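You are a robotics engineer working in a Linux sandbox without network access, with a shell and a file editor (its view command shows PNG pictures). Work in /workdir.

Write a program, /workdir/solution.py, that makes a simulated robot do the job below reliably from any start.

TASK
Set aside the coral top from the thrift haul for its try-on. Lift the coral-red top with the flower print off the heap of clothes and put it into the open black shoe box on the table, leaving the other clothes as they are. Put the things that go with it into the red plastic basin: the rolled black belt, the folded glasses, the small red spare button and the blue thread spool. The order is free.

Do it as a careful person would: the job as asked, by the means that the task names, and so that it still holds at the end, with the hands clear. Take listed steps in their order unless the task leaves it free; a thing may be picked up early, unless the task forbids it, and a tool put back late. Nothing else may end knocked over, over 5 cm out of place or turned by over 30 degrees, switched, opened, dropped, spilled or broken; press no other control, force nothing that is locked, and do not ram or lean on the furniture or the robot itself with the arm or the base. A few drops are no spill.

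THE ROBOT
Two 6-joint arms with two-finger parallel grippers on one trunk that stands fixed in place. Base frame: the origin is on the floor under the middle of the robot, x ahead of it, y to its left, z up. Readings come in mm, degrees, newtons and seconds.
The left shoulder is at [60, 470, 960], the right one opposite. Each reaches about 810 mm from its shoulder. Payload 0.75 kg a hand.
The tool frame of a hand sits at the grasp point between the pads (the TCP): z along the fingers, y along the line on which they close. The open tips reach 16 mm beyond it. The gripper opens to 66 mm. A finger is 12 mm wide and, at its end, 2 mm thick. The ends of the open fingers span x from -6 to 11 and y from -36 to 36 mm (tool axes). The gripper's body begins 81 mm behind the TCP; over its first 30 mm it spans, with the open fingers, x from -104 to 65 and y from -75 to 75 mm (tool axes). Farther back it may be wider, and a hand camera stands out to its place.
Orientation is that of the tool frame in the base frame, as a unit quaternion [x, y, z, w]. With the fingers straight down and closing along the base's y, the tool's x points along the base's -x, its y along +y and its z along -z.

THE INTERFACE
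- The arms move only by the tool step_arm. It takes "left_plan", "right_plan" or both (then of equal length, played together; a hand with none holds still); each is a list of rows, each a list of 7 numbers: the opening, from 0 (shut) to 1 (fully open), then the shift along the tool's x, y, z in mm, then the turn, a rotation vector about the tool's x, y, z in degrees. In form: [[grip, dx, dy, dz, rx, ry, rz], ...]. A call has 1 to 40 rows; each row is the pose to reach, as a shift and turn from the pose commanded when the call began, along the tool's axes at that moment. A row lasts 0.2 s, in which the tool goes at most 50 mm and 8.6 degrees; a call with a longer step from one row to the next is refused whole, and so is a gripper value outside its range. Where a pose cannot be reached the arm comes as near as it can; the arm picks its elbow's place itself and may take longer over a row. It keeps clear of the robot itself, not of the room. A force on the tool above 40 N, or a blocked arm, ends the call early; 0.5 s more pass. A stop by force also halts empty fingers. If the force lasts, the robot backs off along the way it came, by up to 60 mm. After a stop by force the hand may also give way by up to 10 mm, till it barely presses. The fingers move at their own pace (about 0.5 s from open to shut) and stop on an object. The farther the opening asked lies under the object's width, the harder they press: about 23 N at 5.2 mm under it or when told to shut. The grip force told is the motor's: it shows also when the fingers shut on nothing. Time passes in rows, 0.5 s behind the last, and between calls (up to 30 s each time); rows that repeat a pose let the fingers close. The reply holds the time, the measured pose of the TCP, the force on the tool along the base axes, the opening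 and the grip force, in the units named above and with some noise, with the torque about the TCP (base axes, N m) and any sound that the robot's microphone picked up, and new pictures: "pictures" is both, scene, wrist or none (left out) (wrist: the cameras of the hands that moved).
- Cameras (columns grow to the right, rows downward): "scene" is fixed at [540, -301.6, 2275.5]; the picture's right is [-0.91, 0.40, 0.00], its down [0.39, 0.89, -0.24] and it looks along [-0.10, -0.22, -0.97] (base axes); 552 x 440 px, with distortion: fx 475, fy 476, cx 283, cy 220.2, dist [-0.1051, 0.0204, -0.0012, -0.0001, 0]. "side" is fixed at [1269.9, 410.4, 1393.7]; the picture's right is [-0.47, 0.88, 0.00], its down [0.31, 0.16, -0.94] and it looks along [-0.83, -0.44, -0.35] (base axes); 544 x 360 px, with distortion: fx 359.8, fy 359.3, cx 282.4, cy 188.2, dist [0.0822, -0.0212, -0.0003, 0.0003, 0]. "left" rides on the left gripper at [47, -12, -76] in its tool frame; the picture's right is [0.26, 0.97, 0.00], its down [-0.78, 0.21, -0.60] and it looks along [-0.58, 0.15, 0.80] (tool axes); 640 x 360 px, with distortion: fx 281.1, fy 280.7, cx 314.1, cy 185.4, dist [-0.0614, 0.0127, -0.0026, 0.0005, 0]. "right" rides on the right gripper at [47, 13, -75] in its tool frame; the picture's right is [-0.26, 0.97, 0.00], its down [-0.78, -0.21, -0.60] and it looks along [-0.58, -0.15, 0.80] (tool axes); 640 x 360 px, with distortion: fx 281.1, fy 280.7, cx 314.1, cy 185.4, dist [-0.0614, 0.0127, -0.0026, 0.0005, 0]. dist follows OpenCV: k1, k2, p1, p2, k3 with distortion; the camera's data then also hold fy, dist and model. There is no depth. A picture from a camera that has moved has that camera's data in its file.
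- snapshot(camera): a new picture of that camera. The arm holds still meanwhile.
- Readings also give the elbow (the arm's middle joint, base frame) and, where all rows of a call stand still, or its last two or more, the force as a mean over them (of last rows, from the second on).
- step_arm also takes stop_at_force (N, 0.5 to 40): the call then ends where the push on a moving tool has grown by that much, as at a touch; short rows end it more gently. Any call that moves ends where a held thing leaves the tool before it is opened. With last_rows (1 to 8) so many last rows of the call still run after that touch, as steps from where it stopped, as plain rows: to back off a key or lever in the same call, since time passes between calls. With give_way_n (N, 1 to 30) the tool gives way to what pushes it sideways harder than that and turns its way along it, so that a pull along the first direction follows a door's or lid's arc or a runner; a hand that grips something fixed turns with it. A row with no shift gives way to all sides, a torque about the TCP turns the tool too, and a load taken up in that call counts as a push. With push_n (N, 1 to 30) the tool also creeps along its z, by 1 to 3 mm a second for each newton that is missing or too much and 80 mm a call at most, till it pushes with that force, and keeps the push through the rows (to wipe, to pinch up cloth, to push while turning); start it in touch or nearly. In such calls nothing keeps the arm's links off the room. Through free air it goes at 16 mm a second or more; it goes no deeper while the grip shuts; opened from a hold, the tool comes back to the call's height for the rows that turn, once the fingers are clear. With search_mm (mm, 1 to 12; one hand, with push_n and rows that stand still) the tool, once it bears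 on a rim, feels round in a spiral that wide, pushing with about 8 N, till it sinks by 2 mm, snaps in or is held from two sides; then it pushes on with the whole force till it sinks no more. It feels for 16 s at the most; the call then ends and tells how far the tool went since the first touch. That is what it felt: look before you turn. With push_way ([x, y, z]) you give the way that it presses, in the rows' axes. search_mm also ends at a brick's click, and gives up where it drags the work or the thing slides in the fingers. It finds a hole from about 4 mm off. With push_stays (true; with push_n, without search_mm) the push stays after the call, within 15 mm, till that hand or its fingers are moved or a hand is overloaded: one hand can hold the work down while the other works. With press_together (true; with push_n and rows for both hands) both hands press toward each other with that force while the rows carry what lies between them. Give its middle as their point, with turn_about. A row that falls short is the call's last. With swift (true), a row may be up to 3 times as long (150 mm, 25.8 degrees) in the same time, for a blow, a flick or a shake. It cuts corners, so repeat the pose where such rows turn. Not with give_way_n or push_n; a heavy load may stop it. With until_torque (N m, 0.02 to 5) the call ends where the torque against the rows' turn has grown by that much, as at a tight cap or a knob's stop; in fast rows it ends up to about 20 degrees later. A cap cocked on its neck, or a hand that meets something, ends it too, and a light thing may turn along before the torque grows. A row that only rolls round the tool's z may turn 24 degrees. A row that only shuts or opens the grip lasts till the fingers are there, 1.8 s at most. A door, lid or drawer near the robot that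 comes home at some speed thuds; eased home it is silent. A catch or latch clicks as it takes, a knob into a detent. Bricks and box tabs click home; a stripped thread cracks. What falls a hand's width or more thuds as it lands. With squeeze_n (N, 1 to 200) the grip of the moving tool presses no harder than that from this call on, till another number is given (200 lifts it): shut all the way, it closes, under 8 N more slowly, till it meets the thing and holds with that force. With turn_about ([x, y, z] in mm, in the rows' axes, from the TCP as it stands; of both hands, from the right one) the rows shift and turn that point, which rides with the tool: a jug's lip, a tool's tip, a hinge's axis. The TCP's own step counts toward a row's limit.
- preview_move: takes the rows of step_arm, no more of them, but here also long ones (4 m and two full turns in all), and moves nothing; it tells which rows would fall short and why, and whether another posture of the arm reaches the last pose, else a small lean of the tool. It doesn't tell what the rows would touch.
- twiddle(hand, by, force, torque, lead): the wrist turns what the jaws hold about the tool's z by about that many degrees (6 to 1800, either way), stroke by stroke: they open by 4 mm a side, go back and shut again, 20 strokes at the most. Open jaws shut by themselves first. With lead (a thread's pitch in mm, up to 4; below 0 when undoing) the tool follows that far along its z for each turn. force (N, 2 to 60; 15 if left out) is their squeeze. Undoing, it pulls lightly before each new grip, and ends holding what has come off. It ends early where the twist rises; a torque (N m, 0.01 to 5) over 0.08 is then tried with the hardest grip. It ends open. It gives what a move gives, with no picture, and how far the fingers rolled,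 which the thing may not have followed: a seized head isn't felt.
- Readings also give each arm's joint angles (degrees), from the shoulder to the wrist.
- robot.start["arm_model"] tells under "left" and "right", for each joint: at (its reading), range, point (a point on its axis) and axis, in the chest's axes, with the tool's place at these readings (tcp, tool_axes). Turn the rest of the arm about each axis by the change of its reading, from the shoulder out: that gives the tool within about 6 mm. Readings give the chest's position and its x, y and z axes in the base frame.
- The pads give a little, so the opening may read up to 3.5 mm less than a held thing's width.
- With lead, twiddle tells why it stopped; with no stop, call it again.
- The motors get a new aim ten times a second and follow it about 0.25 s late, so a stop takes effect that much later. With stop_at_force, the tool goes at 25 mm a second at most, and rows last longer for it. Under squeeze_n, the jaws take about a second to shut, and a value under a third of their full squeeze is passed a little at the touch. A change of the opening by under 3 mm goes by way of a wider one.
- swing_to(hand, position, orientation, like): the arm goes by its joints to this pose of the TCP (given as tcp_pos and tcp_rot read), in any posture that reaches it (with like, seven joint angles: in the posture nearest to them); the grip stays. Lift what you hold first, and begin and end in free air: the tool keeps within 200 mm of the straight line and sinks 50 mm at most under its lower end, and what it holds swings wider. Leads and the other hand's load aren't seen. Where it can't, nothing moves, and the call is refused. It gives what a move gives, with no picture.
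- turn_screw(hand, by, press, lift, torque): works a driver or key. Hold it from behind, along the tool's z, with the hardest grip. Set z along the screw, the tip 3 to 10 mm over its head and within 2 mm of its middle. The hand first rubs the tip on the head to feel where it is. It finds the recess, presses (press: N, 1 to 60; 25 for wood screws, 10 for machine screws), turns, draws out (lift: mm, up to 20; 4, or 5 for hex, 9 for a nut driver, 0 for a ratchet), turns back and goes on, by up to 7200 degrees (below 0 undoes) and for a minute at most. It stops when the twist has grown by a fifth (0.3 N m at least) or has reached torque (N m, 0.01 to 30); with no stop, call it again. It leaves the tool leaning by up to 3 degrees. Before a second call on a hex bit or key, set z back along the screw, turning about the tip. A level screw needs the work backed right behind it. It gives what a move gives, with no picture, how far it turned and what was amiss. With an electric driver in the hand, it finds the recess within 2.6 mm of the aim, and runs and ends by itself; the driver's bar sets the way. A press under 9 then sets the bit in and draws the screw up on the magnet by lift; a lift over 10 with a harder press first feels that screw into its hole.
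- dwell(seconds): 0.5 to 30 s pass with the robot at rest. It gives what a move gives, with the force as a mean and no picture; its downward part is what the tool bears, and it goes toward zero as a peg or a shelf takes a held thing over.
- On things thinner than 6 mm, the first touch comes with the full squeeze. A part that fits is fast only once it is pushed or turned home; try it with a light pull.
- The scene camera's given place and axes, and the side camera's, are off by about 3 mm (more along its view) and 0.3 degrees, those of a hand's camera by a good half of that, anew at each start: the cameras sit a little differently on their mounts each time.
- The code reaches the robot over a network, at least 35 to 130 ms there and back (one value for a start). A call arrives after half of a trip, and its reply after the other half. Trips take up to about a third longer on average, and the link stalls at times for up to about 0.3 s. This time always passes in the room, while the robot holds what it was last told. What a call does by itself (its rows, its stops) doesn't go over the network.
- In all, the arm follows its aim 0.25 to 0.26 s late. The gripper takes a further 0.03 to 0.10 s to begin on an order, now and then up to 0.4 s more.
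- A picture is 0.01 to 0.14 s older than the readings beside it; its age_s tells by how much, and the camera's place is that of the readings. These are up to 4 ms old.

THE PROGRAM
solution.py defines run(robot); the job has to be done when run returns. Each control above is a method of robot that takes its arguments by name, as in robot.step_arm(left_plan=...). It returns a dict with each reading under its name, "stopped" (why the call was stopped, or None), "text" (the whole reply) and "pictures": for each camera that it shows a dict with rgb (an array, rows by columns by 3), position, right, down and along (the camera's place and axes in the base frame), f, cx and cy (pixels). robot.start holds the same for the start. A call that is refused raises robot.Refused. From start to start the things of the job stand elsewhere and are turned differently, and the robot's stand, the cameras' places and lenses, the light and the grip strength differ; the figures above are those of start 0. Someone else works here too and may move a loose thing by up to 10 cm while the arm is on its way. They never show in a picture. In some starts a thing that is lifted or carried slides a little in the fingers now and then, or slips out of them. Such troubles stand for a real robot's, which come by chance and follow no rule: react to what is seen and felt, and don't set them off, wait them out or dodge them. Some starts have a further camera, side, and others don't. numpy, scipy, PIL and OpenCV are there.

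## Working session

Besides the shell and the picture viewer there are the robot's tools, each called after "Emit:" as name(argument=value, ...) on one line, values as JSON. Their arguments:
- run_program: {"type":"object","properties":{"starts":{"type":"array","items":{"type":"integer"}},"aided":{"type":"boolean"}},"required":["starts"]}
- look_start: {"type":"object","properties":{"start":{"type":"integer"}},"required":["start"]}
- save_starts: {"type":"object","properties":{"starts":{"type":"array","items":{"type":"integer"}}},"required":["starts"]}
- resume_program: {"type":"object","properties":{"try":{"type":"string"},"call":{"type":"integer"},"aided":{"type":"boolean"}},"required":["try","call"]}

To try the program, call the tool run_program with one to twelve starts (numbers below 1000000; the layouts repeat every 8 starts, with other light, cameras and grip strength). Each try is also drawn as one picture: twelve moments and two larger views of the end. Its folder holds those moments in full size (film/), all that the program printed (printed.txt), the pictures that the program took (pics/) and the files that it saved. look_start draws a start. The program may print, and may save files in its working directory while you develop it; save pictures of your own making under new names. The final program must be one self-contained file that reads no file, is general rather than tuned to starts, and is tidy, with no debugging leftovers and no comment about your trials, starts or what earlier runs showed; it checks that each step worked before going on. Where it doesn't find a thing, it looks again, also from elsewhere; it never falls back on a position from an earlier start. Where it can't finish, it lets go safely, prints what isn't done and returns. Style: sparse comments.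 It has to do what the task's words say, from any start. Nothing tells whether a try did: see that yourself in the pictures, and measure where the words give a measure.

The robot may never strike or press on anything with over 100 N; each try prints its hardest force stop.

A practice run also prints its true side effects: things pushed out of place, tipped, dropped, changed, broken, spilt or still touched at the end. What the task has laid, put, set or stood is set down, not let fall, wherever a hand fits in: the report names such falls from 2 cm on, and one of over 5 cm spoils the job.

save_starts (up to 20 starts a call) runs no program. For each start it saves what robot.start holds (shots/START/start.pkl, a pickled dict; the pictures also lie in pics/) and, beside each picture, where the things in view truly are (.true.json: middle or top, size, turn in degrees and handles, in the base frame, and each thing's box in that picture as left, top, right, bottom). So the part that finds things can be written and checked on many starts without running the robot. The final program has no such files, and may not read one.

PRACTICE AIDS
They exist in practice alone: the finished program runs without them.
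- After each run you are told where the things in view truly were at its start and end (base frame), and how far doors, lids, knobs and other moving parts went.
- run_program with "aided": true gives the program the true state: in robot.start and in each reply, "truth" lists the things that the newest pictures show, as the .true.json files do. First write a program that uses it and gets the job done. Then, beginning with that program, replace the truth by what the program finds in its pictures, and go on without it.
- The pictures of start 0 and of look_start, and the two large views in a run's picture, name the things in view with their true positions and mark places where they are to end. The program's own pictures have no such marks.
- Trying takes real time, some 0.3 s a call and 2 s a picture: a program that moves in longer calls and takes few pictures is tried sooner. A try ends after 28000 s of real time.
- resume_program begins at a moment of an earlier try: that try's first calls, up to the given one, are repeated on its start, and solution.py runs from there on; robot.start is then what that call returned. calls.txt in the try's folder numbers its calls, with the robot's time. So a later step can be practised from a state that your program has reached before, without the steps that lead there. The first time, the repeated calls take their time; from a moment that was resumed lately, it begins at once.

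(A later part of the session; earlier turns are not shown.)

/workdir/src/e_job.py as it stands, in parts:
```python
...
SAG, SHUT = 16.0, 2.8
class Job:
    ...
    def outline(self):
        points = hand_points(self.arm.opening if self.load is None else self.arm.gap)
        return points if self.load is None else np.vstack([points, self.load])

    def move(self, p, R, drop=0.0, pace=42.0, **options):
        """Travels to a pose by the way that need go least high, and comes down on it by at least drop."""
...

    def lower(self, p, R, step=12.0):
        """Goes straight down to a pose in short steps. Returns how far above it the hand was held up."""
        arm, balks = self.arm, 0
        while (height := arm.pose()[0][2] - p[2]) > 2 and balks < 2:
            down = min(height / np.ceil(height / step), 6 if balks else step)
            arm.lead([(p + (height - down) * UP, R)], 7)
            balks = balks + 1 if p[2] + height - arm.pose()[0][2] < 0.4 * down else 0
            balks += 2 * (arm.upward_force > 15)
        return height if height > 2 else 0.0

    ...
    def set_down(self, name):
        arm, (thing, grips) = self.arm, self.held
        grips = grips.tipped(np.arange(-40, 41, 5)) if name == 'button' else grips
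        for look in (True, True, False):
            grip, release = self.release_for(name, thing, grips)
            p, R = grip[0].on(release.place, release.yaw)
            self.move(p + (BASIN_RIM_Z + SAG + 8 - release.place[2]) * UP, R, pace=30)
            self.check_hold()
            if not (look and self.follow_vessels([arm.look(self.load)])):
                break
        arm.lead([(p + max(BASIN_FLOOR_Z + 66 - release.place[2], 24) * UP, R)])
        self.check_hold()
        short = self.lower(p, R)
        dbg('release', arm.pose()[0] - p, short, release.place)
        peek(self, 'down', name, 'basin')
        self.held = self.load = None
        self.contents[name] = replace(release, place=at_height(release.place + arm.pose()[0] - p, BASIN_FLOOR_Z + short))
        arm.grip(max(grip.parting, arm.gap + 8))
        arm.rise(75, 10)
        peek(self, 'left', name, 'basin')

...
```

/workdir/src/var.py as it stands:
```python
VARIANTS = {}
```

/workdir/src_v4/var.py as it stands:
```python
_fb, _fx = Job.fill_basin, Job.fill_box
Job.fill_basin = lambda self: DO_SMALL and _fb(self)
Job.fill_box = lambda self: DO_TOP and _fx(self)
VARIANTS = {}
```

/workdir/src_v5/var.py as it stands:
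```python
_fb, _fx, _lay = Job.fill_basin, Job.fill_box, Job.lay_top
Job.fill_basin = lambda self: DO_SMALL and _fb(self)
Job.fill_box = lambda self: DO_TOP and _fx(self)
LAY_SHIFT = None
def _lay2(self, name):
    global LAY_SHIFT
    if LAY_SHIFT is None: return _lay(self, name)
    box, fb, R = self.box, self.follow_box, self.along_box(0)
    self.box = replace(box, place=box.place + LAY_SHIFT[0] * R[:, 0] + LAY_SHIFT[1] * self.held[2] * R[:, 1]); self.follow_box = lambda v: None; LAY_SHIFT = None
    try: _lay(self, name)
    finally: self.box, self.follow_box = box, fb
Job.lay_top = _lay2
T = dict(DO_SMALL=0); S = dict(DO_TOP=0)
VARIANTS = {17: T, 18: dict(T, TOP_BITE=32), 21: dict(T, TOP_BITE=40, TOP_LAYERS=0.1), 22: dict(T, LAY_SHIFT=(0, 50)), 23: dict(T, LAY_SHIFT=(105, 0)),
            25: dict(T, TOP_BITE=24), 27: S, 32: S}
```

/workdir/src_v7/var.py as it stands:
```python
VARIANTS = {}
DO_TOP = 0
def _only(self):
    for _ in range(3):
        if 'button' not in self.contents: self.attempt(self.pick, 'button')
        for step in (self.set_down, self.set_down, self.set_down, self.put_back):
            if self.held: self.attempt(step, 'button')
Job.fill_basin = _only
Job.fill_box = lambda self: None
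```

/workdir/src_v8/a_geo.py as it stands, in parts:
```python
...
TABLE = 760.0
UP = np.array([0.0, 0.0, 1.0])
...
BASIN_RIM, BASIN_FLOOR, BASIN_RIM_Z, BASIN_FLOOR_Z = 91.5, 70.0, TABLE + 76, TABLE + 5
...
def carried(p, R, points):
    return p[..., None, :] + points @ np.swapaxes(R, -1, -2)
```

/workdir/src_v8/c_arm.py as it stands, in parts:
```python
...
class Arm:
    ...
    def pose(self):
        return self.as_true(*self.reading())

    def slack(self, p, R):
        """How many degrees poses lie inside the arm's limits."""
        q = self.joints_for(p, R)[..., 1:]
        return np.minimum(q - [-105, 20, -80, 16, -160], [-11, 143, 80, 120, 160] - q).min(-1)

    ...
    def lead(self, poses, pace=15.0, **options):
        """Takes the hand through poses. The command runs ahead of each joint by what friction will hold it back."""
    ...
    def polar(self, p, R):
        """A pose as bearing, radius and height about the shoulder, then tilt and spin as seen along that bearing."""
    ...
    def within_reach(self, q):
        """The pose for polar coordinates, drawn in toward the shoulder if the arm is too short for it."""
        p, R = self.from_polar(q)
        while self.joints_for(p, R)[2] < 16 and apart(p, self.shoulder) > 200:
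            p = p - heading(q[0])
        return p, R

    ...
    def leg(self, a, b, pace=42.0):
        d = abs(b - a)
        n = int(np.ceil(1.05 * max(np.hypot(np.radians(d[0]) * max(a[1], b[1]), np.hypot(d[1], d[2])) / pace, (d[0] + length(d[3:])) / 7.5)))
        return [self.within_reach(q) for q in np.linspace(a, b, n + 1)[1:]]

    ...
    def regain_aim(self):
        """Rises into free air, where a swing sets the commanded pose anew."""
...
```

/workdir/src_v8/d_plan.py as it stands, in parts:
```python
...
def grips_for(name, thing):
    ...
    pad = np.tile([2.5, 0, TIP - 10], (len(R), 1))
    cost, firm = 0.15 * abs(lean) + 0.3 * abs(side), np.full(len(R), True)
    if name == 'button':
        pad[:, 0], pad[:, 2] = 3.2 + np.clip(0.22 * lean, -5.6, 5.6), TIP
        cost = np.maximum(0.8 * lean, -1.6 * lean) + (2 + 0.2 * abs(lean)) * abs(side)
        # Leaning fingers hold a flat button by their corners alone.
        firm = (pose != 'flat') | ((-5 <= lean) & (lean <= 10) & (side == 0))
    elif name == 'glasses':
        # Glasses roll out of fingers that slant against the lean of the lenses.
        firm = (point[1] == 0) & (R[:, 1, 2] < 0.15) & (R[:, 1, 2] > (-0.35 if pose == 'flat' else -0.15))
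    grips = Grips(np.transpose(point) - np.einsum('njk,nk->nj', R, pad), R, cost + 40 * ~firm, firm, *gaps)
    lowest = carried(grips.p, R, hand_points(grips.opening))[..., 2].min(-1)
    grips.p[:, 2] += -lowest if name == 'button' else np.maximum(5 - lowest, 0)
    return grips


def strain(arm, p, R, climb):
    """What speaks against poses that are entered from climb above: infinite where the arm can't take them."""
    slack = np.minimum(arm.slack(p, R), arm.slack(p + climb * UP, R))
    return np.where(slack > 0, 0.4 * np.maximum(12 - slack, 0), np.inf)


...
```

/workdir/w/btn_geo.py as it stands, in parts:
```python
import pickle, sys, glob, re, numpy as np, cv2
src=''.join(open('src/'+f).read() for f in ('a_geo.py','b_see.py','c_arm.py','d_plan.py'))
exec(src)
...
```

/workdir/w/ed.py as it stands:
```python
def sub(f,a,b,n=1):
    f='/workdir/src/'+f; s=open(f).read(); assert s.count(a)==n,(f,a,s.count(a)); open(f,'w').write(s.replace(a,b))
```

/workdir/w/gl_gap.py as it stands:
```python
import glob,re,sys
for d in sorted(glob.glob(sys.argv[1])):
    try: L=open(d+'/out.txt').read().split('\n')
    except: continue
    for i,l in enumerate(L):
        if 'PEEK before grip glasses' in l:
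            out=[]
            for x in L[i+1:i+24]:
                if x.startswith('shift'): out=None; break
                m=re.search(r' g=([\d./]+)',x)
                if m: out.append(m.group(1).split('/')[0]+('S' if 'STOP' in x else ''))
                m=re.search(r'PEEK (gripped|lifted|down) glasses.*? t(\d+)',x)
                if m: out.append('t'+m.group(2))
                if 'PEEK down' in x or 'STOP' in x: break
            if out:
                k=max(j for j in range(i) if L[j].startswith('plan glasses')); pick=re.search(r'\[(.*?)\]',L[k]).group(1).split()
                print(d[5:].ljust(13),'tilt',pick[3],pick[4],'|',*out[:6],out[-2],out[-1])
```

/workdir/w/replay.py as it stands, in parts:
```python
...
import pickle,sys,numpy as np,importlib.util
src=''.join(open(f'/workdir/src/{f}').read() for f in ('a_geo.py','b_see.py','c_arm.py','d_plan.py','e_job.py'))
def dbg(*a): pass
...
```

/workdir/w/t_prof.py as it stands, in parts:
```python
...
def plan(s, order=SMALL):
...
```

```bash
cd /workdir && sed -i "s/k=max(j for j in range(i) if L\[j\].startswith('plan glasses')); pick=re.search(r'\\\\\[(.\*?)\\\\\]',L\[k\]).group(1).split()/k=min(j for j in range(i,len(L)) if L[j].startswith('plan glasses')); pick=re.search(r'\\\\[(.*?)\\\\]',L[k]).group(1).split()/" w/gl_gap.py && python3 w/gl_gap.py 'runs/02[1-9]_start*'
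```

```text
021_start36   tilt -17.4 4.6 | 36.6 t83 36.6 t84 36.6 36.6 36.6 t84
021_start37   tilt 2.5 -4.3 | 44.1 t5 41.2 t10 41.2 41.2 41.2 t10
021_start38   tilt -17.2 5.2 | 39.4 t0 39.4 t0 39.4 39.4 39.4 t0
021_start39   tilt 0. -0. | 47.9 t0 28.3 66.1 66.1 66.1 66.1 66.1
021_start39   tilt 0. -0. | 44.8 t0 42.0 t7 42.0 42.0 41.3 t9
021_start40   tilt 4.3 -2.6 | 45.6 t0 41.0 t10 41.0 41.0 41.3 t10
021_start41   tilt -17.3 5. | 39.4 t0 39.4 t1 39.4 39.4 39.4 t1
021_start42   tilt -17.8 2.5 | 39.4 t0 39.4 t1 39.4 39.4 39.4 t1
021_start45   tilt 2.5 -4.3 | 44.2 t3 42.6 t5 42.6 42.6 42.6 t5
021_start47   tilt -3.2 -3.9 | 45.7 t0 30.6 65.9 65.9 65.9 65.9 65.9
021_start47   tilt -3.2 -3.9 | 45.4 t0 41.8 t8 41.8 41.8 41.0 t10
021_start48   tilt 4.5 -2.3 | 45.5 t0 42.5 t6 39.4 39.4 39.4 t20
021_start50   tilt -17.8 2.5 | 39.5 t0 39.5 t0 39.2 39.2 39.5 t2
021_start56   tilt 4.1 -2.9 | 45.1 t0 41.4 t8 41.4 41.4 41.4 t9
025_start0    tilt 4.3 -2.6 | 45.1 t0 42.6 t6 42.6 42.6 42.3 t6
025_start3    tilt 19.5 -4.6 | 45.4 t0 43.2 t4 43.2 43.2 42.1 t9
025_start40   tilt -4.3 2.6 | 40.2 t14 40.2 t13 40.2 40.2 40.2 t13
025_start5    tilt 2.5 -4.3 | 42.9 t6 41.1 t9 41.1 41.1 41.1 t11
025_start63   tilt -3.1 -4. | 44.5 t9 41.0 t11 41.0 41.0 41.0 t11
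025_start7    tilt 20.9 40.2 | 46.5 t5 41.4 t15 41.4 41.4 40.5 t17
026_start200  tilt -4.3 2.6 | 45.1 t0 40.5 t12 40.5 40.5 40.5 t12
026_start201  tilt -17.3 5. | 39.4 t0 39.4 t0 39.4 39.4 39.4 t1
026_start202  tilt -17.8 2.4 | 39.4 t0 39.4 t1 39.4 39.4 39.4 t1
026_start204  tilt -17.4 4.5 | 39.3 t0 39.3 t1 39.3 39.3 39.3 t1
026_start205  tilt 0. -0. | 44.9 t2 42.5 t6 39.6 39.6 39.6 t28
026_start206  tilt -11.6 3.1 | 40.5 t0 40.5 t1 40.5 40.5 40.5 t1
026_start207  tilt -7.8 -0.5 | 47.7 t1 41.8 t14 41.8 41.8 41.2 t16
026_start208  tilt 4.3 -2.6 | 45.5 t0 40.6 t11 40.6 40.6 40.6 t12
026_start213  tilt 2.5 -4.3 | 40.9 t11 40.9 t11 40.7 40.7 40.7 t11
026_start215  tilt 20.7 40.3 | 44.7 t0 44.7 t1 44.4 44.4 44.2 t3
027_start215  tilt -3.1 -3.9 | 45.1 t0 42.7 t6 24.6S t6 24.6S
027_start215  tilt -4.1 -2.8 | 24.4 t109 24.4 t109 24.4 24.4 24.4 t108
027_start216  tilt 0. -0. | 45.6 t0 43.2 t4 43.2 43.2 43.2 t4
027_start217  tilt -17.3 5.1 | 39.5 t0 39.5 t1 39.5 39.5 39.5 t1
027_start218  tilt -17.8 2.4 | 39.4 t0 39.4 t1 39.4 39.4 39.4 t0
027_start220  tilt -17.4 4.5 | 39.2 t0 39.2 t0 39.2 39.2 39.2 t1
027_start221  tilt 2.5 -4.3 | 41.2 t13 40.3 t12 19.9S t12 19.9S
027_start223  tilt -3.1 -3.9 | 45.0 t0 42.1 t7 42.1 42.1 42.1 t7
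027_start224  tilt 3.8 -3.3 | 45.0 t0 43.0 t4 43.0 43.0 43.0 t5
027_start229  tilt 2.5 -4.3 | 44.0 t4 41.8 t8 41.4 41.4 41.1 t10
027_start231  tilt -3. -4. | 45.0 t0 42.8 t5 42.8 42.8 42.1 t8
```

```bash
cd /workdir && rm -rf src_v9 && cp -r src src_v9 && python3 - <<'EOF'
import sys; sys.path.insert(0,'w')
from ed import sub
sub('d_plan.py','''        # Glasses roll out of fingers that slant against the lean of the lenses.
        firm = (point[1] == 0) & (R[:, 1, 2] < 0.15) & (R[:, 1, 2] > (-0.35 if pose == 'flat' else -0.15))
''','''        # Glasses stay put in fingers that slant like the lenses, and roll out of fingers that slant the other way.
        slant = R[:, 1, 2]
        cost = 0.15 * abs(lean) + 60 * abs(slant + (0.27 if pose == 'flat' else 0))
        firm = (point[1] == 0) & (slant < 0.15) & (slant > (-0.35 if pose == 'flat' else -0.15))
''')
sub('e_job.py','''    def lower(self, p, R, step=12.0):''','''    def carry(self, p, R):
        """Takes a load to a pose, and keeps it low until it has to climb over something."""
        arm, ground = self.arm, self.ground()
        if not arm.aim_known:
            arm.regain_aim()
        start, end, ways = arm.polar(*arm.pose()), arm.polar(p, R), []
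        for way in ([start, end], [start, np.r_[start[0], end[1:]], end], [start, np.r_[end[0], start[1:]], end]):
            stations = np.vstack([np.linspace(a, b, len(arm.leg(a, b, 15)) + 1) for a, b in zip(way, way[1:])])
            points = carried(*map(np.array, zip(*map(arm.from_polar, stations))), self.outline())
            rise = np.r_[ground.rise(points[:-3], 18), ground.rise(points[-3:], 10)]
            stations[:, 2] = arch(np.r_[start[2], stations[:, 2] + rise + SAG + 6, end[2]])[1:-1]
            ways.append(stations)
        stations = min(ways, key=lambda stations: np.square(stations[:, 2] - TABLE).sum())
        arm.lead([arm.within_reach(q) for q in (*stations, stations[-1], end)], 30)

    def lower(self, p, R, step=12.0):''')
sub('e_job.py','''            self.move(p + (BASIN_RIM_Z + SAG + 8 - release.place[2]) * UP, R, pace=30)
''','''            self.carry(p + (BASIN_RIM_Z + SAG + 8 - release.place[2]) * UP, R)
''')
sub('d_plan.py','''def strain(arm, p, R, climb):''','''def arch(heights):
    """The lowest row of heights that is over each of these a step early and late, climbs gently, and has no dip."""
    steps = np.arange(len(heights))
    heights = (heights - 20 * np.maximum(abs(steps - steps[:, None]) - 1, 0)).max(1)
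    return np.minimum(np.maximum.accumulate(heights), np.maximum.accumulate(heights[::-1])[::-1])


def strain(arm, p, R, climb):''')
EOF
cat > w/t_carry.py <<'EOF'
from t_prof import *
for s in (0,5,7,9,10,3,12,14):
    for job,name,p0,R0,p,R in plan(s):
        arm=job.arm; arm.pose=lambda: (p0+43*UP,R0); got=[]
        arm.lead=lambda poses,pace: got.append(poses)
        t0=time.time(); job.carry(p,R); P=np.array([x[0] for x in got[0]]); Rs=np.array([x[1] for x in got[0]])
        print(s,name,'tilt',arm.polar(p0,R0)[3:],arm.polar(p,R)[3:],'slack %.0f'%arm.slack(P,Rs).min(),'n',len(P),' '.join('%d'%x for x in P[:,2]-p0[2]))
EOF
cd w && python3 t_carry.py
```

```text
0 button tilt [-10.  -2. -79.] [ 10. -12.  40.] slack 18 n 22 98 98 98 98 98 98 98 98 98 98 98 98 98 98 98 98 98 98 98 101 101 101
0 belt tilt [-0. -5. -0.] [ 1. -5. 11.] slack 9 n 30 43 43 43 43 57 57 57 57 57 65 65 65 65 65 65 65 79 98 98 98 98 98 98 98 98 98 98 100 100 100
0 spool tilt [ 10. -18.  28.] [-18.  -8. -67.] slack 13 n 21 43 43 58 78 98 99 99 99 99 99 99 99 99 99 99 99 99 99 100 100 100
0 glasses tilt [ 9. 15. 58.] [ 13. -12. -42.] slack 21 n 35 43 43 43 43 43 43 43 43 43 43 43 43 43 43 43 43 43 43 58 78 98 98 98 98 98 98 98 98 98 98 98 98 100 100 100
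5 button tilt [ 0. -0. 44.] [ -8. -12. -34.] slack 20 n 19 55 62 82 98 98 99 99 99 99 99 99 99 99 99 99 99 103 103 103
5 belt tilt [ 6. -8. 40.] [ -6.  -8. -35.] slack 9 n 41 43 43 43 43 43 43 43 43 43 43 43 43 43 43 43 43 45 65 65 65 65 65 65 65 78 98 98 98 98 98 98 98 98 98 98 98 98 98 100 100 100
5 spool tilt [ 1. -5. 10.] [ 5.  0. 94.] slack 8 n 17 43 43 43 57 77 97 98 98 98 98 98 98 98 98 100 100 100
5 glasses tilt [18.  5. 31.] [18. -5. -0.] slack 4 n 40 43 43 43 43 43 43 43 43 43 43 43 43 43 43 43 43 43 43 43 43 43 43 43 43 60 71 83 89 104 124 144 144 144 144 144 144 144 124 124 100
7 button tilt [ 0. -0. 62.] [ 10. -12.  40.] slack 9 n 13 70 90 98 99 99 99 99 99 99 99 103 103 103
7 belt tilt [  0.  -0. -10.] [  0.  -0. -19.] slack 7 n 25 45 65 65 65 65 65 65 65 65 65 65 78 98 98 98 98 98 98 98 98 98 98 100 100 100
7 spool tilt [ -2. -10.  -9.] [ -9.  -4. -67.] slack 8 n 25 43 43 43 43 43 43 58 78 98 98 98 98 98 98 98 98 98 98 98 98 98 98 100 100 100
7 glasses tilt [ 13. -12. -43.] [ 13. -12. -42.] slack 21 n 33 43 43 43 43 43 43 43 43 43 43 43 43 43 43 43 43 43 58 78 98 98 98 98 98 98 98 98 98 98 98 100 100 100
9 button tilt [ 0. -0.  0.] [ -7.  -7. -43.] slack 13 n 27 43 43 43 43 43 43 43 43 43 62 82 97 98 99 99 99 99 99 99 99 99 99 99 99 102 102 102
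9 belt tilt [ 0. -0. 52.] [ 0. -0.  4.] slack 10 n 30 43 43 43 43 43 43 43 43 43 43 43 58 78 98 98 98 98 98 98 98 98 98 98 98 98 98 98 100 100 100
9 spool tilt [ -4. -30.  -8.] [29. -8. 75.] slack 12 n 19 43 43 43 43 43 43 43 57 77 97 99 99 99 99 99 99 100 100 100
9 glasses tilt [-17.   5. -15.] [-18.  -3.  10.] slack 15 n 31 43 43 43 43 43 43 43 43 43 43 43 50 58 74 74 74 78 98 98 98 98 98 98 98 98 98 98 98 100 100 100
10 button tilt [  0.  -0. -15.] [ 4. -3. 51.] slack 26 n 16 44 64 64 71 91 98 98 98 98 98 98 98 98 101 101 101
10 belt tilt [ 0. -0.  2.] [  0.  -0. -20.] slack 28 n 33 43 43 43 43 43 43 43 43 43 43 43 43 43 43 58 78 98 98 98 98 98 98 98 98 98 98 98 98 98 98 100 100 100
10 spool tilt [ 0. -0.  7.] [  0.  -0. -80.] slack 20 n 18 43 43 43 58 78 98 98 98 98 98 98 98 98 98 98 100 100 100
10 glasses tilt [-18.   3.  -8.] [-18.   2.  -5.] slack 26 n 30 43 43 43 58 78 98 98 98 98 98 98 98 98 98 98 98 98 98 98 98 98 98 98 98 98 98 98 100 100 100
3 button tilt [ 0. -0. -0.] [ -6. -24. -15.] slack -2 n 19 45 45 58 78 98 99 100 100 100 105 105 105 104 104 104 104 104 104 104
3 belt tilt [ -5. -14. -19.] [-12. -10. -50.] slack -0 n 23 43 43 43 43 43 43 43 43 58 78 98 98 98 98 98 98 98 98 98 98 100 100 100
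3 spool tilt [ -9. -34. -15.] [-29. -19. -57.] slack 5 n 20 43 43 58 78 98 98 98 98 98 98 98 98 98 98 98 98 98 100 100 100
3 glasses tilt [-15.  18. -92.] [ -7. -22.  31.] slack 14 n 25 43 43 43 43 43 43 43 63 83 103 109 109 109 109 109 109 109 124 144 144 144 144 124 124 100
12 button tilt [ 0. -0. -1.] [ -7.  -7. -43.] slack 13 n 20 43 50 70 90 98 98 98 98 99 99 99 99 99 99 99 99 99 102 102 102
12 belt tilt [ 0. -0. 27.] [ 0. -0.  4.] slack 10 n 30 43 43 43 43 43 43 43 43 43 43 43 58 78 98 98 98 98 98 98 98 98 98 98 98 98 98 98 100 100 100
12 spool tilt [ -1. -15.  -2.] [14. -6. 65.] slack 10 n 17 43 43 43 43 43 57 77 97 98 98 98 98 98 98 100 100 100
12 glasses tilt [-17.   5. -15.] [-18.  -3.  10.] slack 15 n 31 43 43 43 43 43 43 43 43 43 43 43 50 58 74 74 74 78 98 98 98 98 98 98 98 98 98 98 98 100 100 100
14 button tilt [  0.  -0. -75.] [ -6.  -8. -38.] slack 14 n 16 98 98 98 98 98 98 98 98 98 98 98 98 98 102 102 102
14 belt tilt [  0.  -0. -35.] [  0.  -0. 145.] slack 15 n 34 43 45 65 65 65 65 65 65 65 65 65 65 65 78 98 98 98 98 98 98 98 98 98 98 98 98 98 98 98 98 98 100 100 100
14 spool tilt [  2. -10.  11.] [ -10.    3. -106.] slack 10 n 27 43 43 43 43 43 43 43 43 58 78 98 98 98 98 98 98 98 98 98 98 98 98 98 98 100 100 100
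14 glasses tilt [-17.   5. -18.] [-18.  -3.   8.] slack 14 n 31 43 43 43 43 43 43 43 43 43 43 43 43 43 43 43 43 58 78 98 98 98 98 98 98 98 98 98 98 100 100 100
```

```bash
cd /workdir && python3 - <<'EOF'
import sys; sys.path.insert(0,'w')
from ed import sub
sub('e_job.py','''for q in (*stations, stations[-1], end)], 30)''','''for q in (stations[0], *stations, stations[-1], end)], 30)''')
EOF
echo 'Job.fill_box = lambda self: None' >> src/var.py; ./build.sh a_geo.py b_see.py c_arm.py d_plan.py e_job.py dbg.py var.py
```

```text
built
```

Emit:
run_program(starts=[205,221,215,232,237,239,240,245,247,211], aided=true)

```text
start 205: the program ran to its end; ended at 262 s after 165 calls; force stops 0; side effects: none; picture: runs/028_start205/film.png
truly, at the start (base frame, mm): rolled belt middle [670.0, -415.0, 779.0], turned -133.0 degrees; red plastic basin middle [573.0, -743.0, 798.0], turned -135.0 degrees; folded glasses middle [463.0, -460.0, 781.0], turned -148.0 degrees; button middle [523.0, -615.0, 762.0], turned -93.0 degrees; thread spool middle [640.0, -568.0, 781.0], turned 60.0 degrees; coral print fleece top middle [44.0, -1079.0, 850.0], its own corners (two of the hem, then the upper outer ends) [[209.0, -1053.0, 842.0], [213.0, -1072.0, 830.0], [159.0, -1101.0, 851.0], [155.0, -1085.0, 853.0]], the middle of its top edge [48.0, -1196.0, 816.0], 33% lying open; shoe box middle [335.0, -714.0, 820.0], turned -136.0 degrees
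truly, at the end (base frame, mm): rolled belt middle [553.0, -747.0, 785.0], turned 118.0 degrees; red plastic basin middle [573.0, -742.0, 798.0], turned -135.0 degrees; folded glasses middle [572.0, -745.0, 823.0], turned 142.0 degrees; thread spool middle [582.0, -698.0, 785.0], turned 131.0 degrees; coral print fleece top middle [44.0, -1079.0, 850.0], its own corners (two of the hem, then the upper outer ends) [[209.0, -1053.0, 842.0], [213.0, -1072.0, 830.0], [159.0, -1101.0, 851.0], [155.0, -1085.0, 853.0]], the middle of its top edge [48.0, -1196.0, 816.0], 33% lying open; shoe box middle [335.0, -714.0, 820.0], turned -136.0 degrees
belt: it has moved
Not done: the top into the box.

start 221: the program ran to its end; ended at 247 s after 150 calls; force stops 0; side effects: none; picture: runs/028_start221/film.png
truly, at the start (base frame, mm): rolled belt middle [670.0, -415.0, 779.0], turned -133.0 degrees; red plastic basin middle [573.0, -743.0, 798.0], turned -135.0 degrees; folded glasses middle [463.0, -460.0, 781.0], turned -148.0 degrees; button middle [523.0, -615.0, 762.0], turned -93.0 degrees; thread spool middle [640.0, -568.0, 781.0], turned 60.0 degrees; coral print fleece top middle [44.0, -1079.0, 850.0], its own corners (two of the hem, then the upper outer ends) [[209.0, -1053.0, 842.0], [213.0, -1072.0, 830.0], [159.0, -1101.0, 851.0], [155.0, -1085.0, 853.0]], the middle of its top edge [48.0, -1196.0, 816.0], 33% lying open; shoe box middle [335.0, -714.0, 820.0], turned -136.0 degrees
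truly, at the end (base frame, mm): rolled belt middle [548.0, -742.0, 783.0], turned 104.0 degrees; red plastic basin middle [570.0, -741.0, 798.0], turned -135.0 degrees; folded glasses middle [569.0, -747.0, 821.0], turned 130.0 degrees; button middle [605.0, -739.0, 766.0], turned -143.0 degrees; thread spool middle [587.0, -699.0, 785.0], turned 141.0 degrees; coral print fleece top middle [44.0, -1079.0, 850.0], its own corners (two of the hem, then the upper outer ends) [[209.0, -1053.0, 842.0], [213.0, -1072.0, 830.0], [159.0, -1101.0, 851.0], [155.0, -1085.0, 853.0]], the middle of its top edge [48.0, -1196.0, 816.0], 33% lying open; shoe box middle [334.0, -713.0, 820.0], turned -136.0 degrees
Not done: the top into the box.

start 215: the program ran to its end; ended at 363 s after 223 calls; force stops 0; side effects: none; picture: runs/028_start215/film.png
truly, at the start (base frame, mm): rolled belt middle [582.0, -432.0, 779.0], turned -24.0 degrees; red plastic basin middle [573.0, -743.0, 798.0], turned -135.0 degrees; folded glasses middle [460.0, -530.0, 781.0], turned 136.0 degrees; button middle [655.0, -637.0, 762.0], turned 33.0 degrees; thread spool middle [664.0, -520.0, 781.0], turned 166.0 degrees; coral print fleece top middle [44.0, -1079.0, 850.0], its own corners (two of the hem, then the upper outer ends) [[209.0, -1053.0, 842.0], [213.0, -1072.0, 830.0], [159.0, -1101.0, 851.0], [155.0, -1085.0, 853.0]], the middle of its top edge [48.0, -1196.0, 816.0], 33% lying open; shoe box middle [334.0, -714.0, 820.0], turned -136.0 degrees
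truly, at the end (base frame, mm): rolled belt middle [572.0, -765.0, 783.0], turned -3.0 degrees; red plastic basin middle [572.0, -744.0, 798.0], turned -135.0 degrees; folded glasses middle [566.0, -749.0, 822.0], turned 127.0 degrees; button middle [672.0, -691.0, 762.0], turned 33.0 degrees; thread spool middle [583.0, -702.0, 785.0], turned -102.0 degrees; coral print fleece top middle [44.0, -1079.0, 850.0], its own corners (two of the hem, then the upper outer ends) [[209.0, -1053.0, 842.0], [213.0, -1072.0, 830.0], [159.0, -1101.0, 851.0], [155.0, -1085.0, 853.0]], the middle of its top edge [48.0, -1196.0, 816.0], 33% lying open; shoe box middle [334.0, -714.0, 820.0], turned -136.0 degrees
button: it has moved
button: the hand has no way to it
button: the hand has no way to it
button: the hand has no way to it
button: the hand has no way to it
button: the hand has no way to it
button: the hand has no way to it
button: the hand has no way to it
button: the hand has no way to it
button: the hand has no way to it
button: the hand has no way to it
Not done: the button into the basin, the top into the box.

start 232: the program ran to its end; ended at 233 s after 134 calls; force stops 0; side effects: belt was dropped, not set down; rolled belt was let fall 6 cm into its place; picture: runs/028_start232/film.png
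truly, at the start (base frame, mm): rolled belt middle [618.0, -369.0, 779.0], turned -38.0 degrees; red plastic basin middle [573.0, -743.0, 798.0], turned -135.0 degrees; folded glasses middle [542.0, -523.0, 781.0], turned -128.0 degrees; button middle [659.0, -653.0, 762.0], turned 99.0 degrees; thread spool middle [674.0, -583.0, 781.0], turned -72.0 degrees; coral print fleece top middle [44.0, -1079.0, 850.0], its own corners (two of the hem, then the upper outer ends) [[209.0, -1053.0, 842.0], [213.0, -1072.0, 830.0], [159.0, -1101.0, 851.0], [155.0, -1085.0, 853.0]], the middle of its top edge [48.0, -1196.0, 816.0], 33% lying open; shoe box middle [334.0, -714.0, 820.0], turned -136.0 degrees
truly, at the end (base frame, mm): rolled belt middle [591.0, -740.0, 785.0], turned -77.0 degrees; red plastic basin middle [579.0, -735.0, 798.0], turned -135.0 degrees; folded glasses middle [589.0, -725.0, 823.0], turned 130.0 degrees; button middle [613.0, -744.0, 766.0], turned 170.0 degrees; thread spool middle [551.0, -770.0, 785.0], turned -175.0 degrees; coral print fleece top middle [44.0, -1079.0, 850.0], its own corners (two of the hem, then the upper outer ends) [[209.0, -1053.0, 842.0], [213.0, -1072.0, 830.0], [159.0, -1101.0, 851.0], [155.0, -1085.0, 853.0]], the middle of its top edge [48.0, -1196.0, 816.0], 33% lying open; shoe box middle [334.0, -713.0, 820.0], turned -136.0 degrees
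Not done: the top into the box.

start 237: the program ran to its end; ended at 260 s after 156 calls; force stops 0; side effects: none; picture: runs/028_start237/film.png
truly, at the start (base frame, mm): rolled belt middle [670.0, -415.0, 779.0], turned -133.0 degrees; red plastic basin middle [573.0, -743.0, 798.0], turned -135.0 degrees; folded glasses middle [463.0, -460.0, 781.0], turned -148.0 degrees; button middle [523.0, -615.0, 762.0], turned -93.0 degrees; thread spool middle [640.0, -568.0, 781.0], turned 60.0 degrees; coral print fleece top middle [44.0, -1079.0, 850.0], its own corners (two of the hem, then the upper outer ends) [[209.0, -1053.0, 842.0], [213.0, -1072.0, 830.0], [159.0, -1101.0, 851.0], [155.0, -1085.0, 853.0]], the middle of its top edge [48.0, -1196.0, 816.0], 33% lying open; shoe box middle [335.0, -714.0, 820.0], turned -136.0 degrees
truly, at the end (base frame, mm): rolled belt middle [552.0, -745.0, 783.0], turned 111.0 degrees; red plastic basin middle [572.0, -742.0, 798.0], turned -135.0 degrees; folded glasses middle [573.0, -742.0, 821.0], turned 130.0 degrees; button middle [601.0, -718.0, 766.0], turned -59.0 degrees; thread spool middle [585.0, -694.0, 785.0], turned 133.0 degrees; coral print fleece top middle [44.0, -1079.0, 850.0], its own corners (two of the hem, then the upper outer ends) [[209.0, -1053.0, 842.0], [213.0, -1072.0, 830.0], [159.0, -1101.0, 851.0], [155.0, -1085.0, 853.0]], the middle of its top edge [48.0, -1196.0, 816.0], 33% lying open; shoe box middle [335.0, -713.0, 820.0], turned -136.0 degrees
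Not done: the top into the box.

start 239: the program ran to its end; ended at 286 s after 180 calls; force stops 0; side effects: none; picture: runs/028_start239/film.png
truly, at the start (base frame, mm): rolled belt middle [582.0, -432.0, 779.0], turned -24.0 degrees; red plastic basin middle [573.0, -743.0, 798.0], turned -135.0 degrees; folded glasses middle [460.0, -530.0, 781.0], turned 136.0 degrees; button middle [655.0, -637.0, 762.0], turned 33.0 degrees; thread spool middle [664.0, -520.0, 781.0], turned 166.0 degrees; coral print fleece top middle [44.0, -1079.0, 850.0], its own corners (two of the hem, then the upper outer ends) [[209.0, -1053.0, 842.0], [213.0, -1072.0, 830.0], [159.0, -1101.0, 851.0], [155.0, -1085.0, 853.0]], the middle of its top edge [48.0, -1196.0, 816.0], 33% lying open; shoe box middle [334.0, -714.0, 820.0], turned -136.0 degrees
truly, at the end (base frame, mm): rolled belt middle [584.0, -725.0, 783.0], turned -35.0 degrees; red plastic basin middle [573.0, -741.0, 798.0], turned -134.0 degrees; folded glasses middle [579.0, -734.0, 822.0], turned 119.0 degrees; button middle [595.0, -774.0, 766.0], turned -49.0 degrees; thread spool middle [561.0, -782.0, 785.0], turned 85.0 degrees; coral print fleece top middle [44.0, -1079.0, 850.0], its own corners (two of the hem, then the upper outer ends) [[209.0, -1053.0, 842.0], [213.0, -1072.0, 830.0], [159.0, -1101.0, 851.0], [155.0, -1085.0, 853.0]], the middle of its top edge [48.0, -1196.0, 816.0], 33% lying open; shoe box middle [334.0, -713.0, 820.0], turned -136.0 degrees
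Not done: the top into the box.

start 240: the program ran to its end; ended at 223 s after 132 calls; force stops 0; side effects: none; picture: runs/028_start240/film.png
truly, at the start (base frame, mm): rolled belt middle [618.0, -369.0, 779.0], turned -38.0 degrees; red plastic basin middle [573.0, -743.0, 798.0], turned -135.0 degrees; folded glasses middle [542.0, -523.0, 781.0], turned -128.0 degrees; button middle [659.0, -653.0, 762.0], turned 99.0 degrees; thread spool middle [674.0, -583.0, 781.0], turned -72.0 degrees; coral print fleece top middle [44.0, -1079.0, 850.0], its own corners (two of the hem, then the upper outer ends) [[209.0, -1053.0, 842.0], [213.0, -1072.0, 830.0], [159.0, -1101.0, 851.0], [155.0, -1085.0, 853.0]], the middle of its top edge [48.0, -1196.0, 816.0], 33% lying open; shoe box middle [334.0, -714.0, 820.0], turned -136.0 degrees
truly, at the end (base frame, mm): rolled belt middle [550.0, -747.0, 783.0], turned 112.0 degrees; red plastic basin middle [572.0, -742.0, 798.0], turned -135.0 degrees; folded glasses middle [567.0, -744.0, 821.0], turned 140.0 degrees; button middle [612.0, -740.0, 766.0], turned -171.0 degrees; thread spool middle [582.0, -696.0, 785.0], turned 18.0 degrees; coral print fleece top middle [44.0, -1079.0, 850.0], its own corners (two of the hem, then the upper outer ends) [[209.0, -1053.0, 842.0], [213.0, -1072.0, 830.0], [159.0, -1101.0, 851.0], [155.0, -1085.0, 853.0]], the middle of its top edge [48.0, -1196.0, 816.0], 33% lying open; shoe box middle [334.0, -714.0, 820.0], turned -136.0 degrees
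Not done: the top into the box.

start 245: the program ran to its end; ended at 258 s after 158 calls; force stops 0; side effects: none; picture: runs/028_start245/film.png
truly, at the start (base frame, mm): rolled belt middle [670.0, -415.0, 779.0], turned -133.0 degrees; red plastic basin middle [573.0, -743.0, 798.0], turned -135.0 degrees; folded glasses middle [462.0, -460.0, 781.0], turned -148.0 degrees; button middle [523.0, -615.0, 762.0], turned -93.0 degrees; thread spool middle [640.0, -568.0, 781.0], turned 60.0 degrees; coral print fleece top middle [44.0, -1079.0, 850.0], its own corners (two of the hem, then the upper outer ends) [[209.0, -1053.0, 842.0], [213.0, -1072.0, 830.0], [159.0, -1101.0, 851.0], [155.0, -1085.0, 853.0]], the middle of its top edge [48.0, -1196.0, 816.0], 33% lying open; shoe box middle [334.0, -714.0, 820.0], turned -136.0 degrees
truly, at the end (base frame, mm): rolled belt middle [550.0, -745.0, 783.0], turned 107.0 degrees; red plastic basin middle [572.0, -742.0, 798.0], turned -135.0 degrees; folded glasses middle [568.0, -743.0, 821.0], turned 141.0 degrees; button middle [608.0, -739.0, 766.0], turned -86.0 degrees; thread spool middle [587.0, -699.0, 785.0], turned 130.0 degrees; coral print fleece top middle [44.0, -1079.0, 850.0], its own corners (two of the hem, then the upper outer ends) [[209.0, -1053.0, 842.0], [213.0, -1072.0, 830.0], [159.0, -1101.0, 851.0], [155.0, -1085.0, 853.0]], the middle of its top edge [48.0, -1196.0, 816.0], 33% lying open; shoe box middle [334.0, -714.0, 820.0], turned -136.0 degrees
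Not done: the top into the box.

start 247: the program ran to its end; ended at 348 s after 213 calls; force stops 0; side effects: belt was dropped, not set down; rolled belt was let fall 7 cm into its place; picture: runs/028_start247/film.png
truly, at the start (base frame, mm): rolled belt middle [582.0, -432.0, 779.0], turned -24.0 degrees; red plastic basin middle [573.0, -743.0, 798.0], turned -135.0 degrees; folded glasses middle [460.0, -530.0, 781.0], turned 136.0 degrees; button middle [656.0, -637.0, 762.0], turned 33.0 degrees; thread spool middle [664.0, -520.0, 781.0], turned 166.0 degrees; coral print fleece top middle [44.0, -1079.0, 850.0], its own corners (two of the hem, then the upper outer ends) [[209.0, -1053.0, 842.0], [213.0, -1072.0, 830.0], [159.0, -1101.0, 851.0], [155.0, -1085.0, 853.0]], the middle of its top edge [48.0, -1196.0, 816.0], 33% lying open; shoe box middle [335.0, -714.0, 820.0], turned -136.0 degrees
truly, at the end (base frame, mm): rolled belt middle [580.0, -734.0, 783.0], turned -68.0 degrees; red plastic basin middle [577.0, -737.0, 798.0], turned -134.0 degrees; folded glasses middle [582.0, -730.0, 821.0], turned 129.0 degrees; button middle [648.0, -669.0, 762.0], turned 22.0 degrees; thread spool middle [557.0, -777.0, 785.0], turned 66.0 degrees; coral print fleece top middle [44.0, -1079.0, 850.0], its own corners (two of the hem, then the upper outer ends) [[209.0, -1053.0, 842.0], [213.0, -1072.0, 830.0], [159.0, -1101.0, 851.0], [155.0, -1085.0, 853.0]], the middle of its top edge [48.0, -1196.0, 816.0], 33% lying open; shoe box middle [335.0, -713.0, 820.0], turned -136.0 degrees
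button: it has moved
button: the hand has no way to it
button: the hand has no way to it
button: the hand has no way to it
button: the hand has no way to it
button: the hand has no way to it
button: the hand has no way to it
button: the hand has no way to it
button: the hand has no way to it
button: the hand has no way to it
button: the hand has no way to it
Not done: the button into the basin, the top into the box.

start 211: the program ran to its end; ended at 239 s after 150 calls; force stops 0; side effects: none; picture: runs/028_start211/film.png
truly, at the start (base frame, mm): rolled belt middle [418.0, 770.0, 779.0], turned 33.0 degrees; red plastic basin middle [672.0, 644.0, 798.0], turned -45.0 degrees; folded glasses middle [378.0, 612.0, 781.0], turned -66.0 degrees; button middle [540.0, 591.0, 762.0], turned 20.0 degrees; thread spool middle [610.0, 820.0, 781.0], turned 63.0 degrees; coral print fleece top middle [1008.0, 114.0, 850.0], its own corners (two of the hem, then the upper outer ends) [[982.0, 280.0, 842.0], [1001.0, 283.0, 830.0], [1030.0, 230.0, 851.0], [1015.0, 226.0, 853.0]], the middle of its top edge [1125.0, 119.0, 816.0], 33% lying open; shoe box middle [643.0, 405.0, 820.0], turned -46.0 degrees
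truly, at the end (base frame, mm): rolled belt middle [677.0, 656.0, 785.0], turned -35.0 degrees; red plastic basin middle [672.0, 644.0, 798.0], turned -45.0 degrees; folded glasses middle [666.0, 641.0, 823.0], turned 29.0 degrees; button middle [696.0, 664.0, 766.0], turned -88.0 degrees; thread spool middle [676.0, 597.0, 785.0], turned -37.0 degrees; coral print fleece top middle [1008.0, 114.0, 850.0], its own corners (two of the hem, then the upper outer ends) [[982.0, 280.0, 842.0], [1001.0, 283.0, 830.0], [1030.0, 230.0, 851.0], [1015.0, 226.0, 853.0]], the middle of its top edge [1125.0, 119.0, 816.0], 33% lying open; shoe box middle [643.0, 405.0, 820.0], turned -46.0 degrees
Not done: the top into the box.
```

```bash
cd /workdir && ls && wc -l src/*.py && cat src/var.py && cat build.sh final.sh
```

```text
__pycache__
build.sh
final.sh
pics
runs
shots
solution.py
src
src_v1
src_v2
src_v3
src_v4
src_v5
src_v6
src_v7
src_v8
src_v9
start0
w
  103 src/a_geo.py
  318 src/b_see.py
  263 src/c_arm.py
  199 src/d_plan.py
   61 src/dbg.py
  613 src/e_job.py
   20 src/p_survey.py
    2 src/var.py
 1579 total
VARIANTS = {}
Job.fill_box = lambda self: None
#!/bin/bash
# usage: build.sh part... ; concatenates into solution.py
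cd /workdir/src && cat "$@" > /workdir/solution.py && python3 -m py_compile /workdir/solution.py && echo built
#!/bin/bash
cd /workdir/src && cat a_geo.py b_see.py c_arm.py d_plan.py e_job.py | grep -v '^ *\(dbg\|peek\)(' > /workdir/solution.py && python3 -m py_compile /workdir/solution.py && ! grep -n 'dbg\|peek' /workdir/solution.py && echo final built
```

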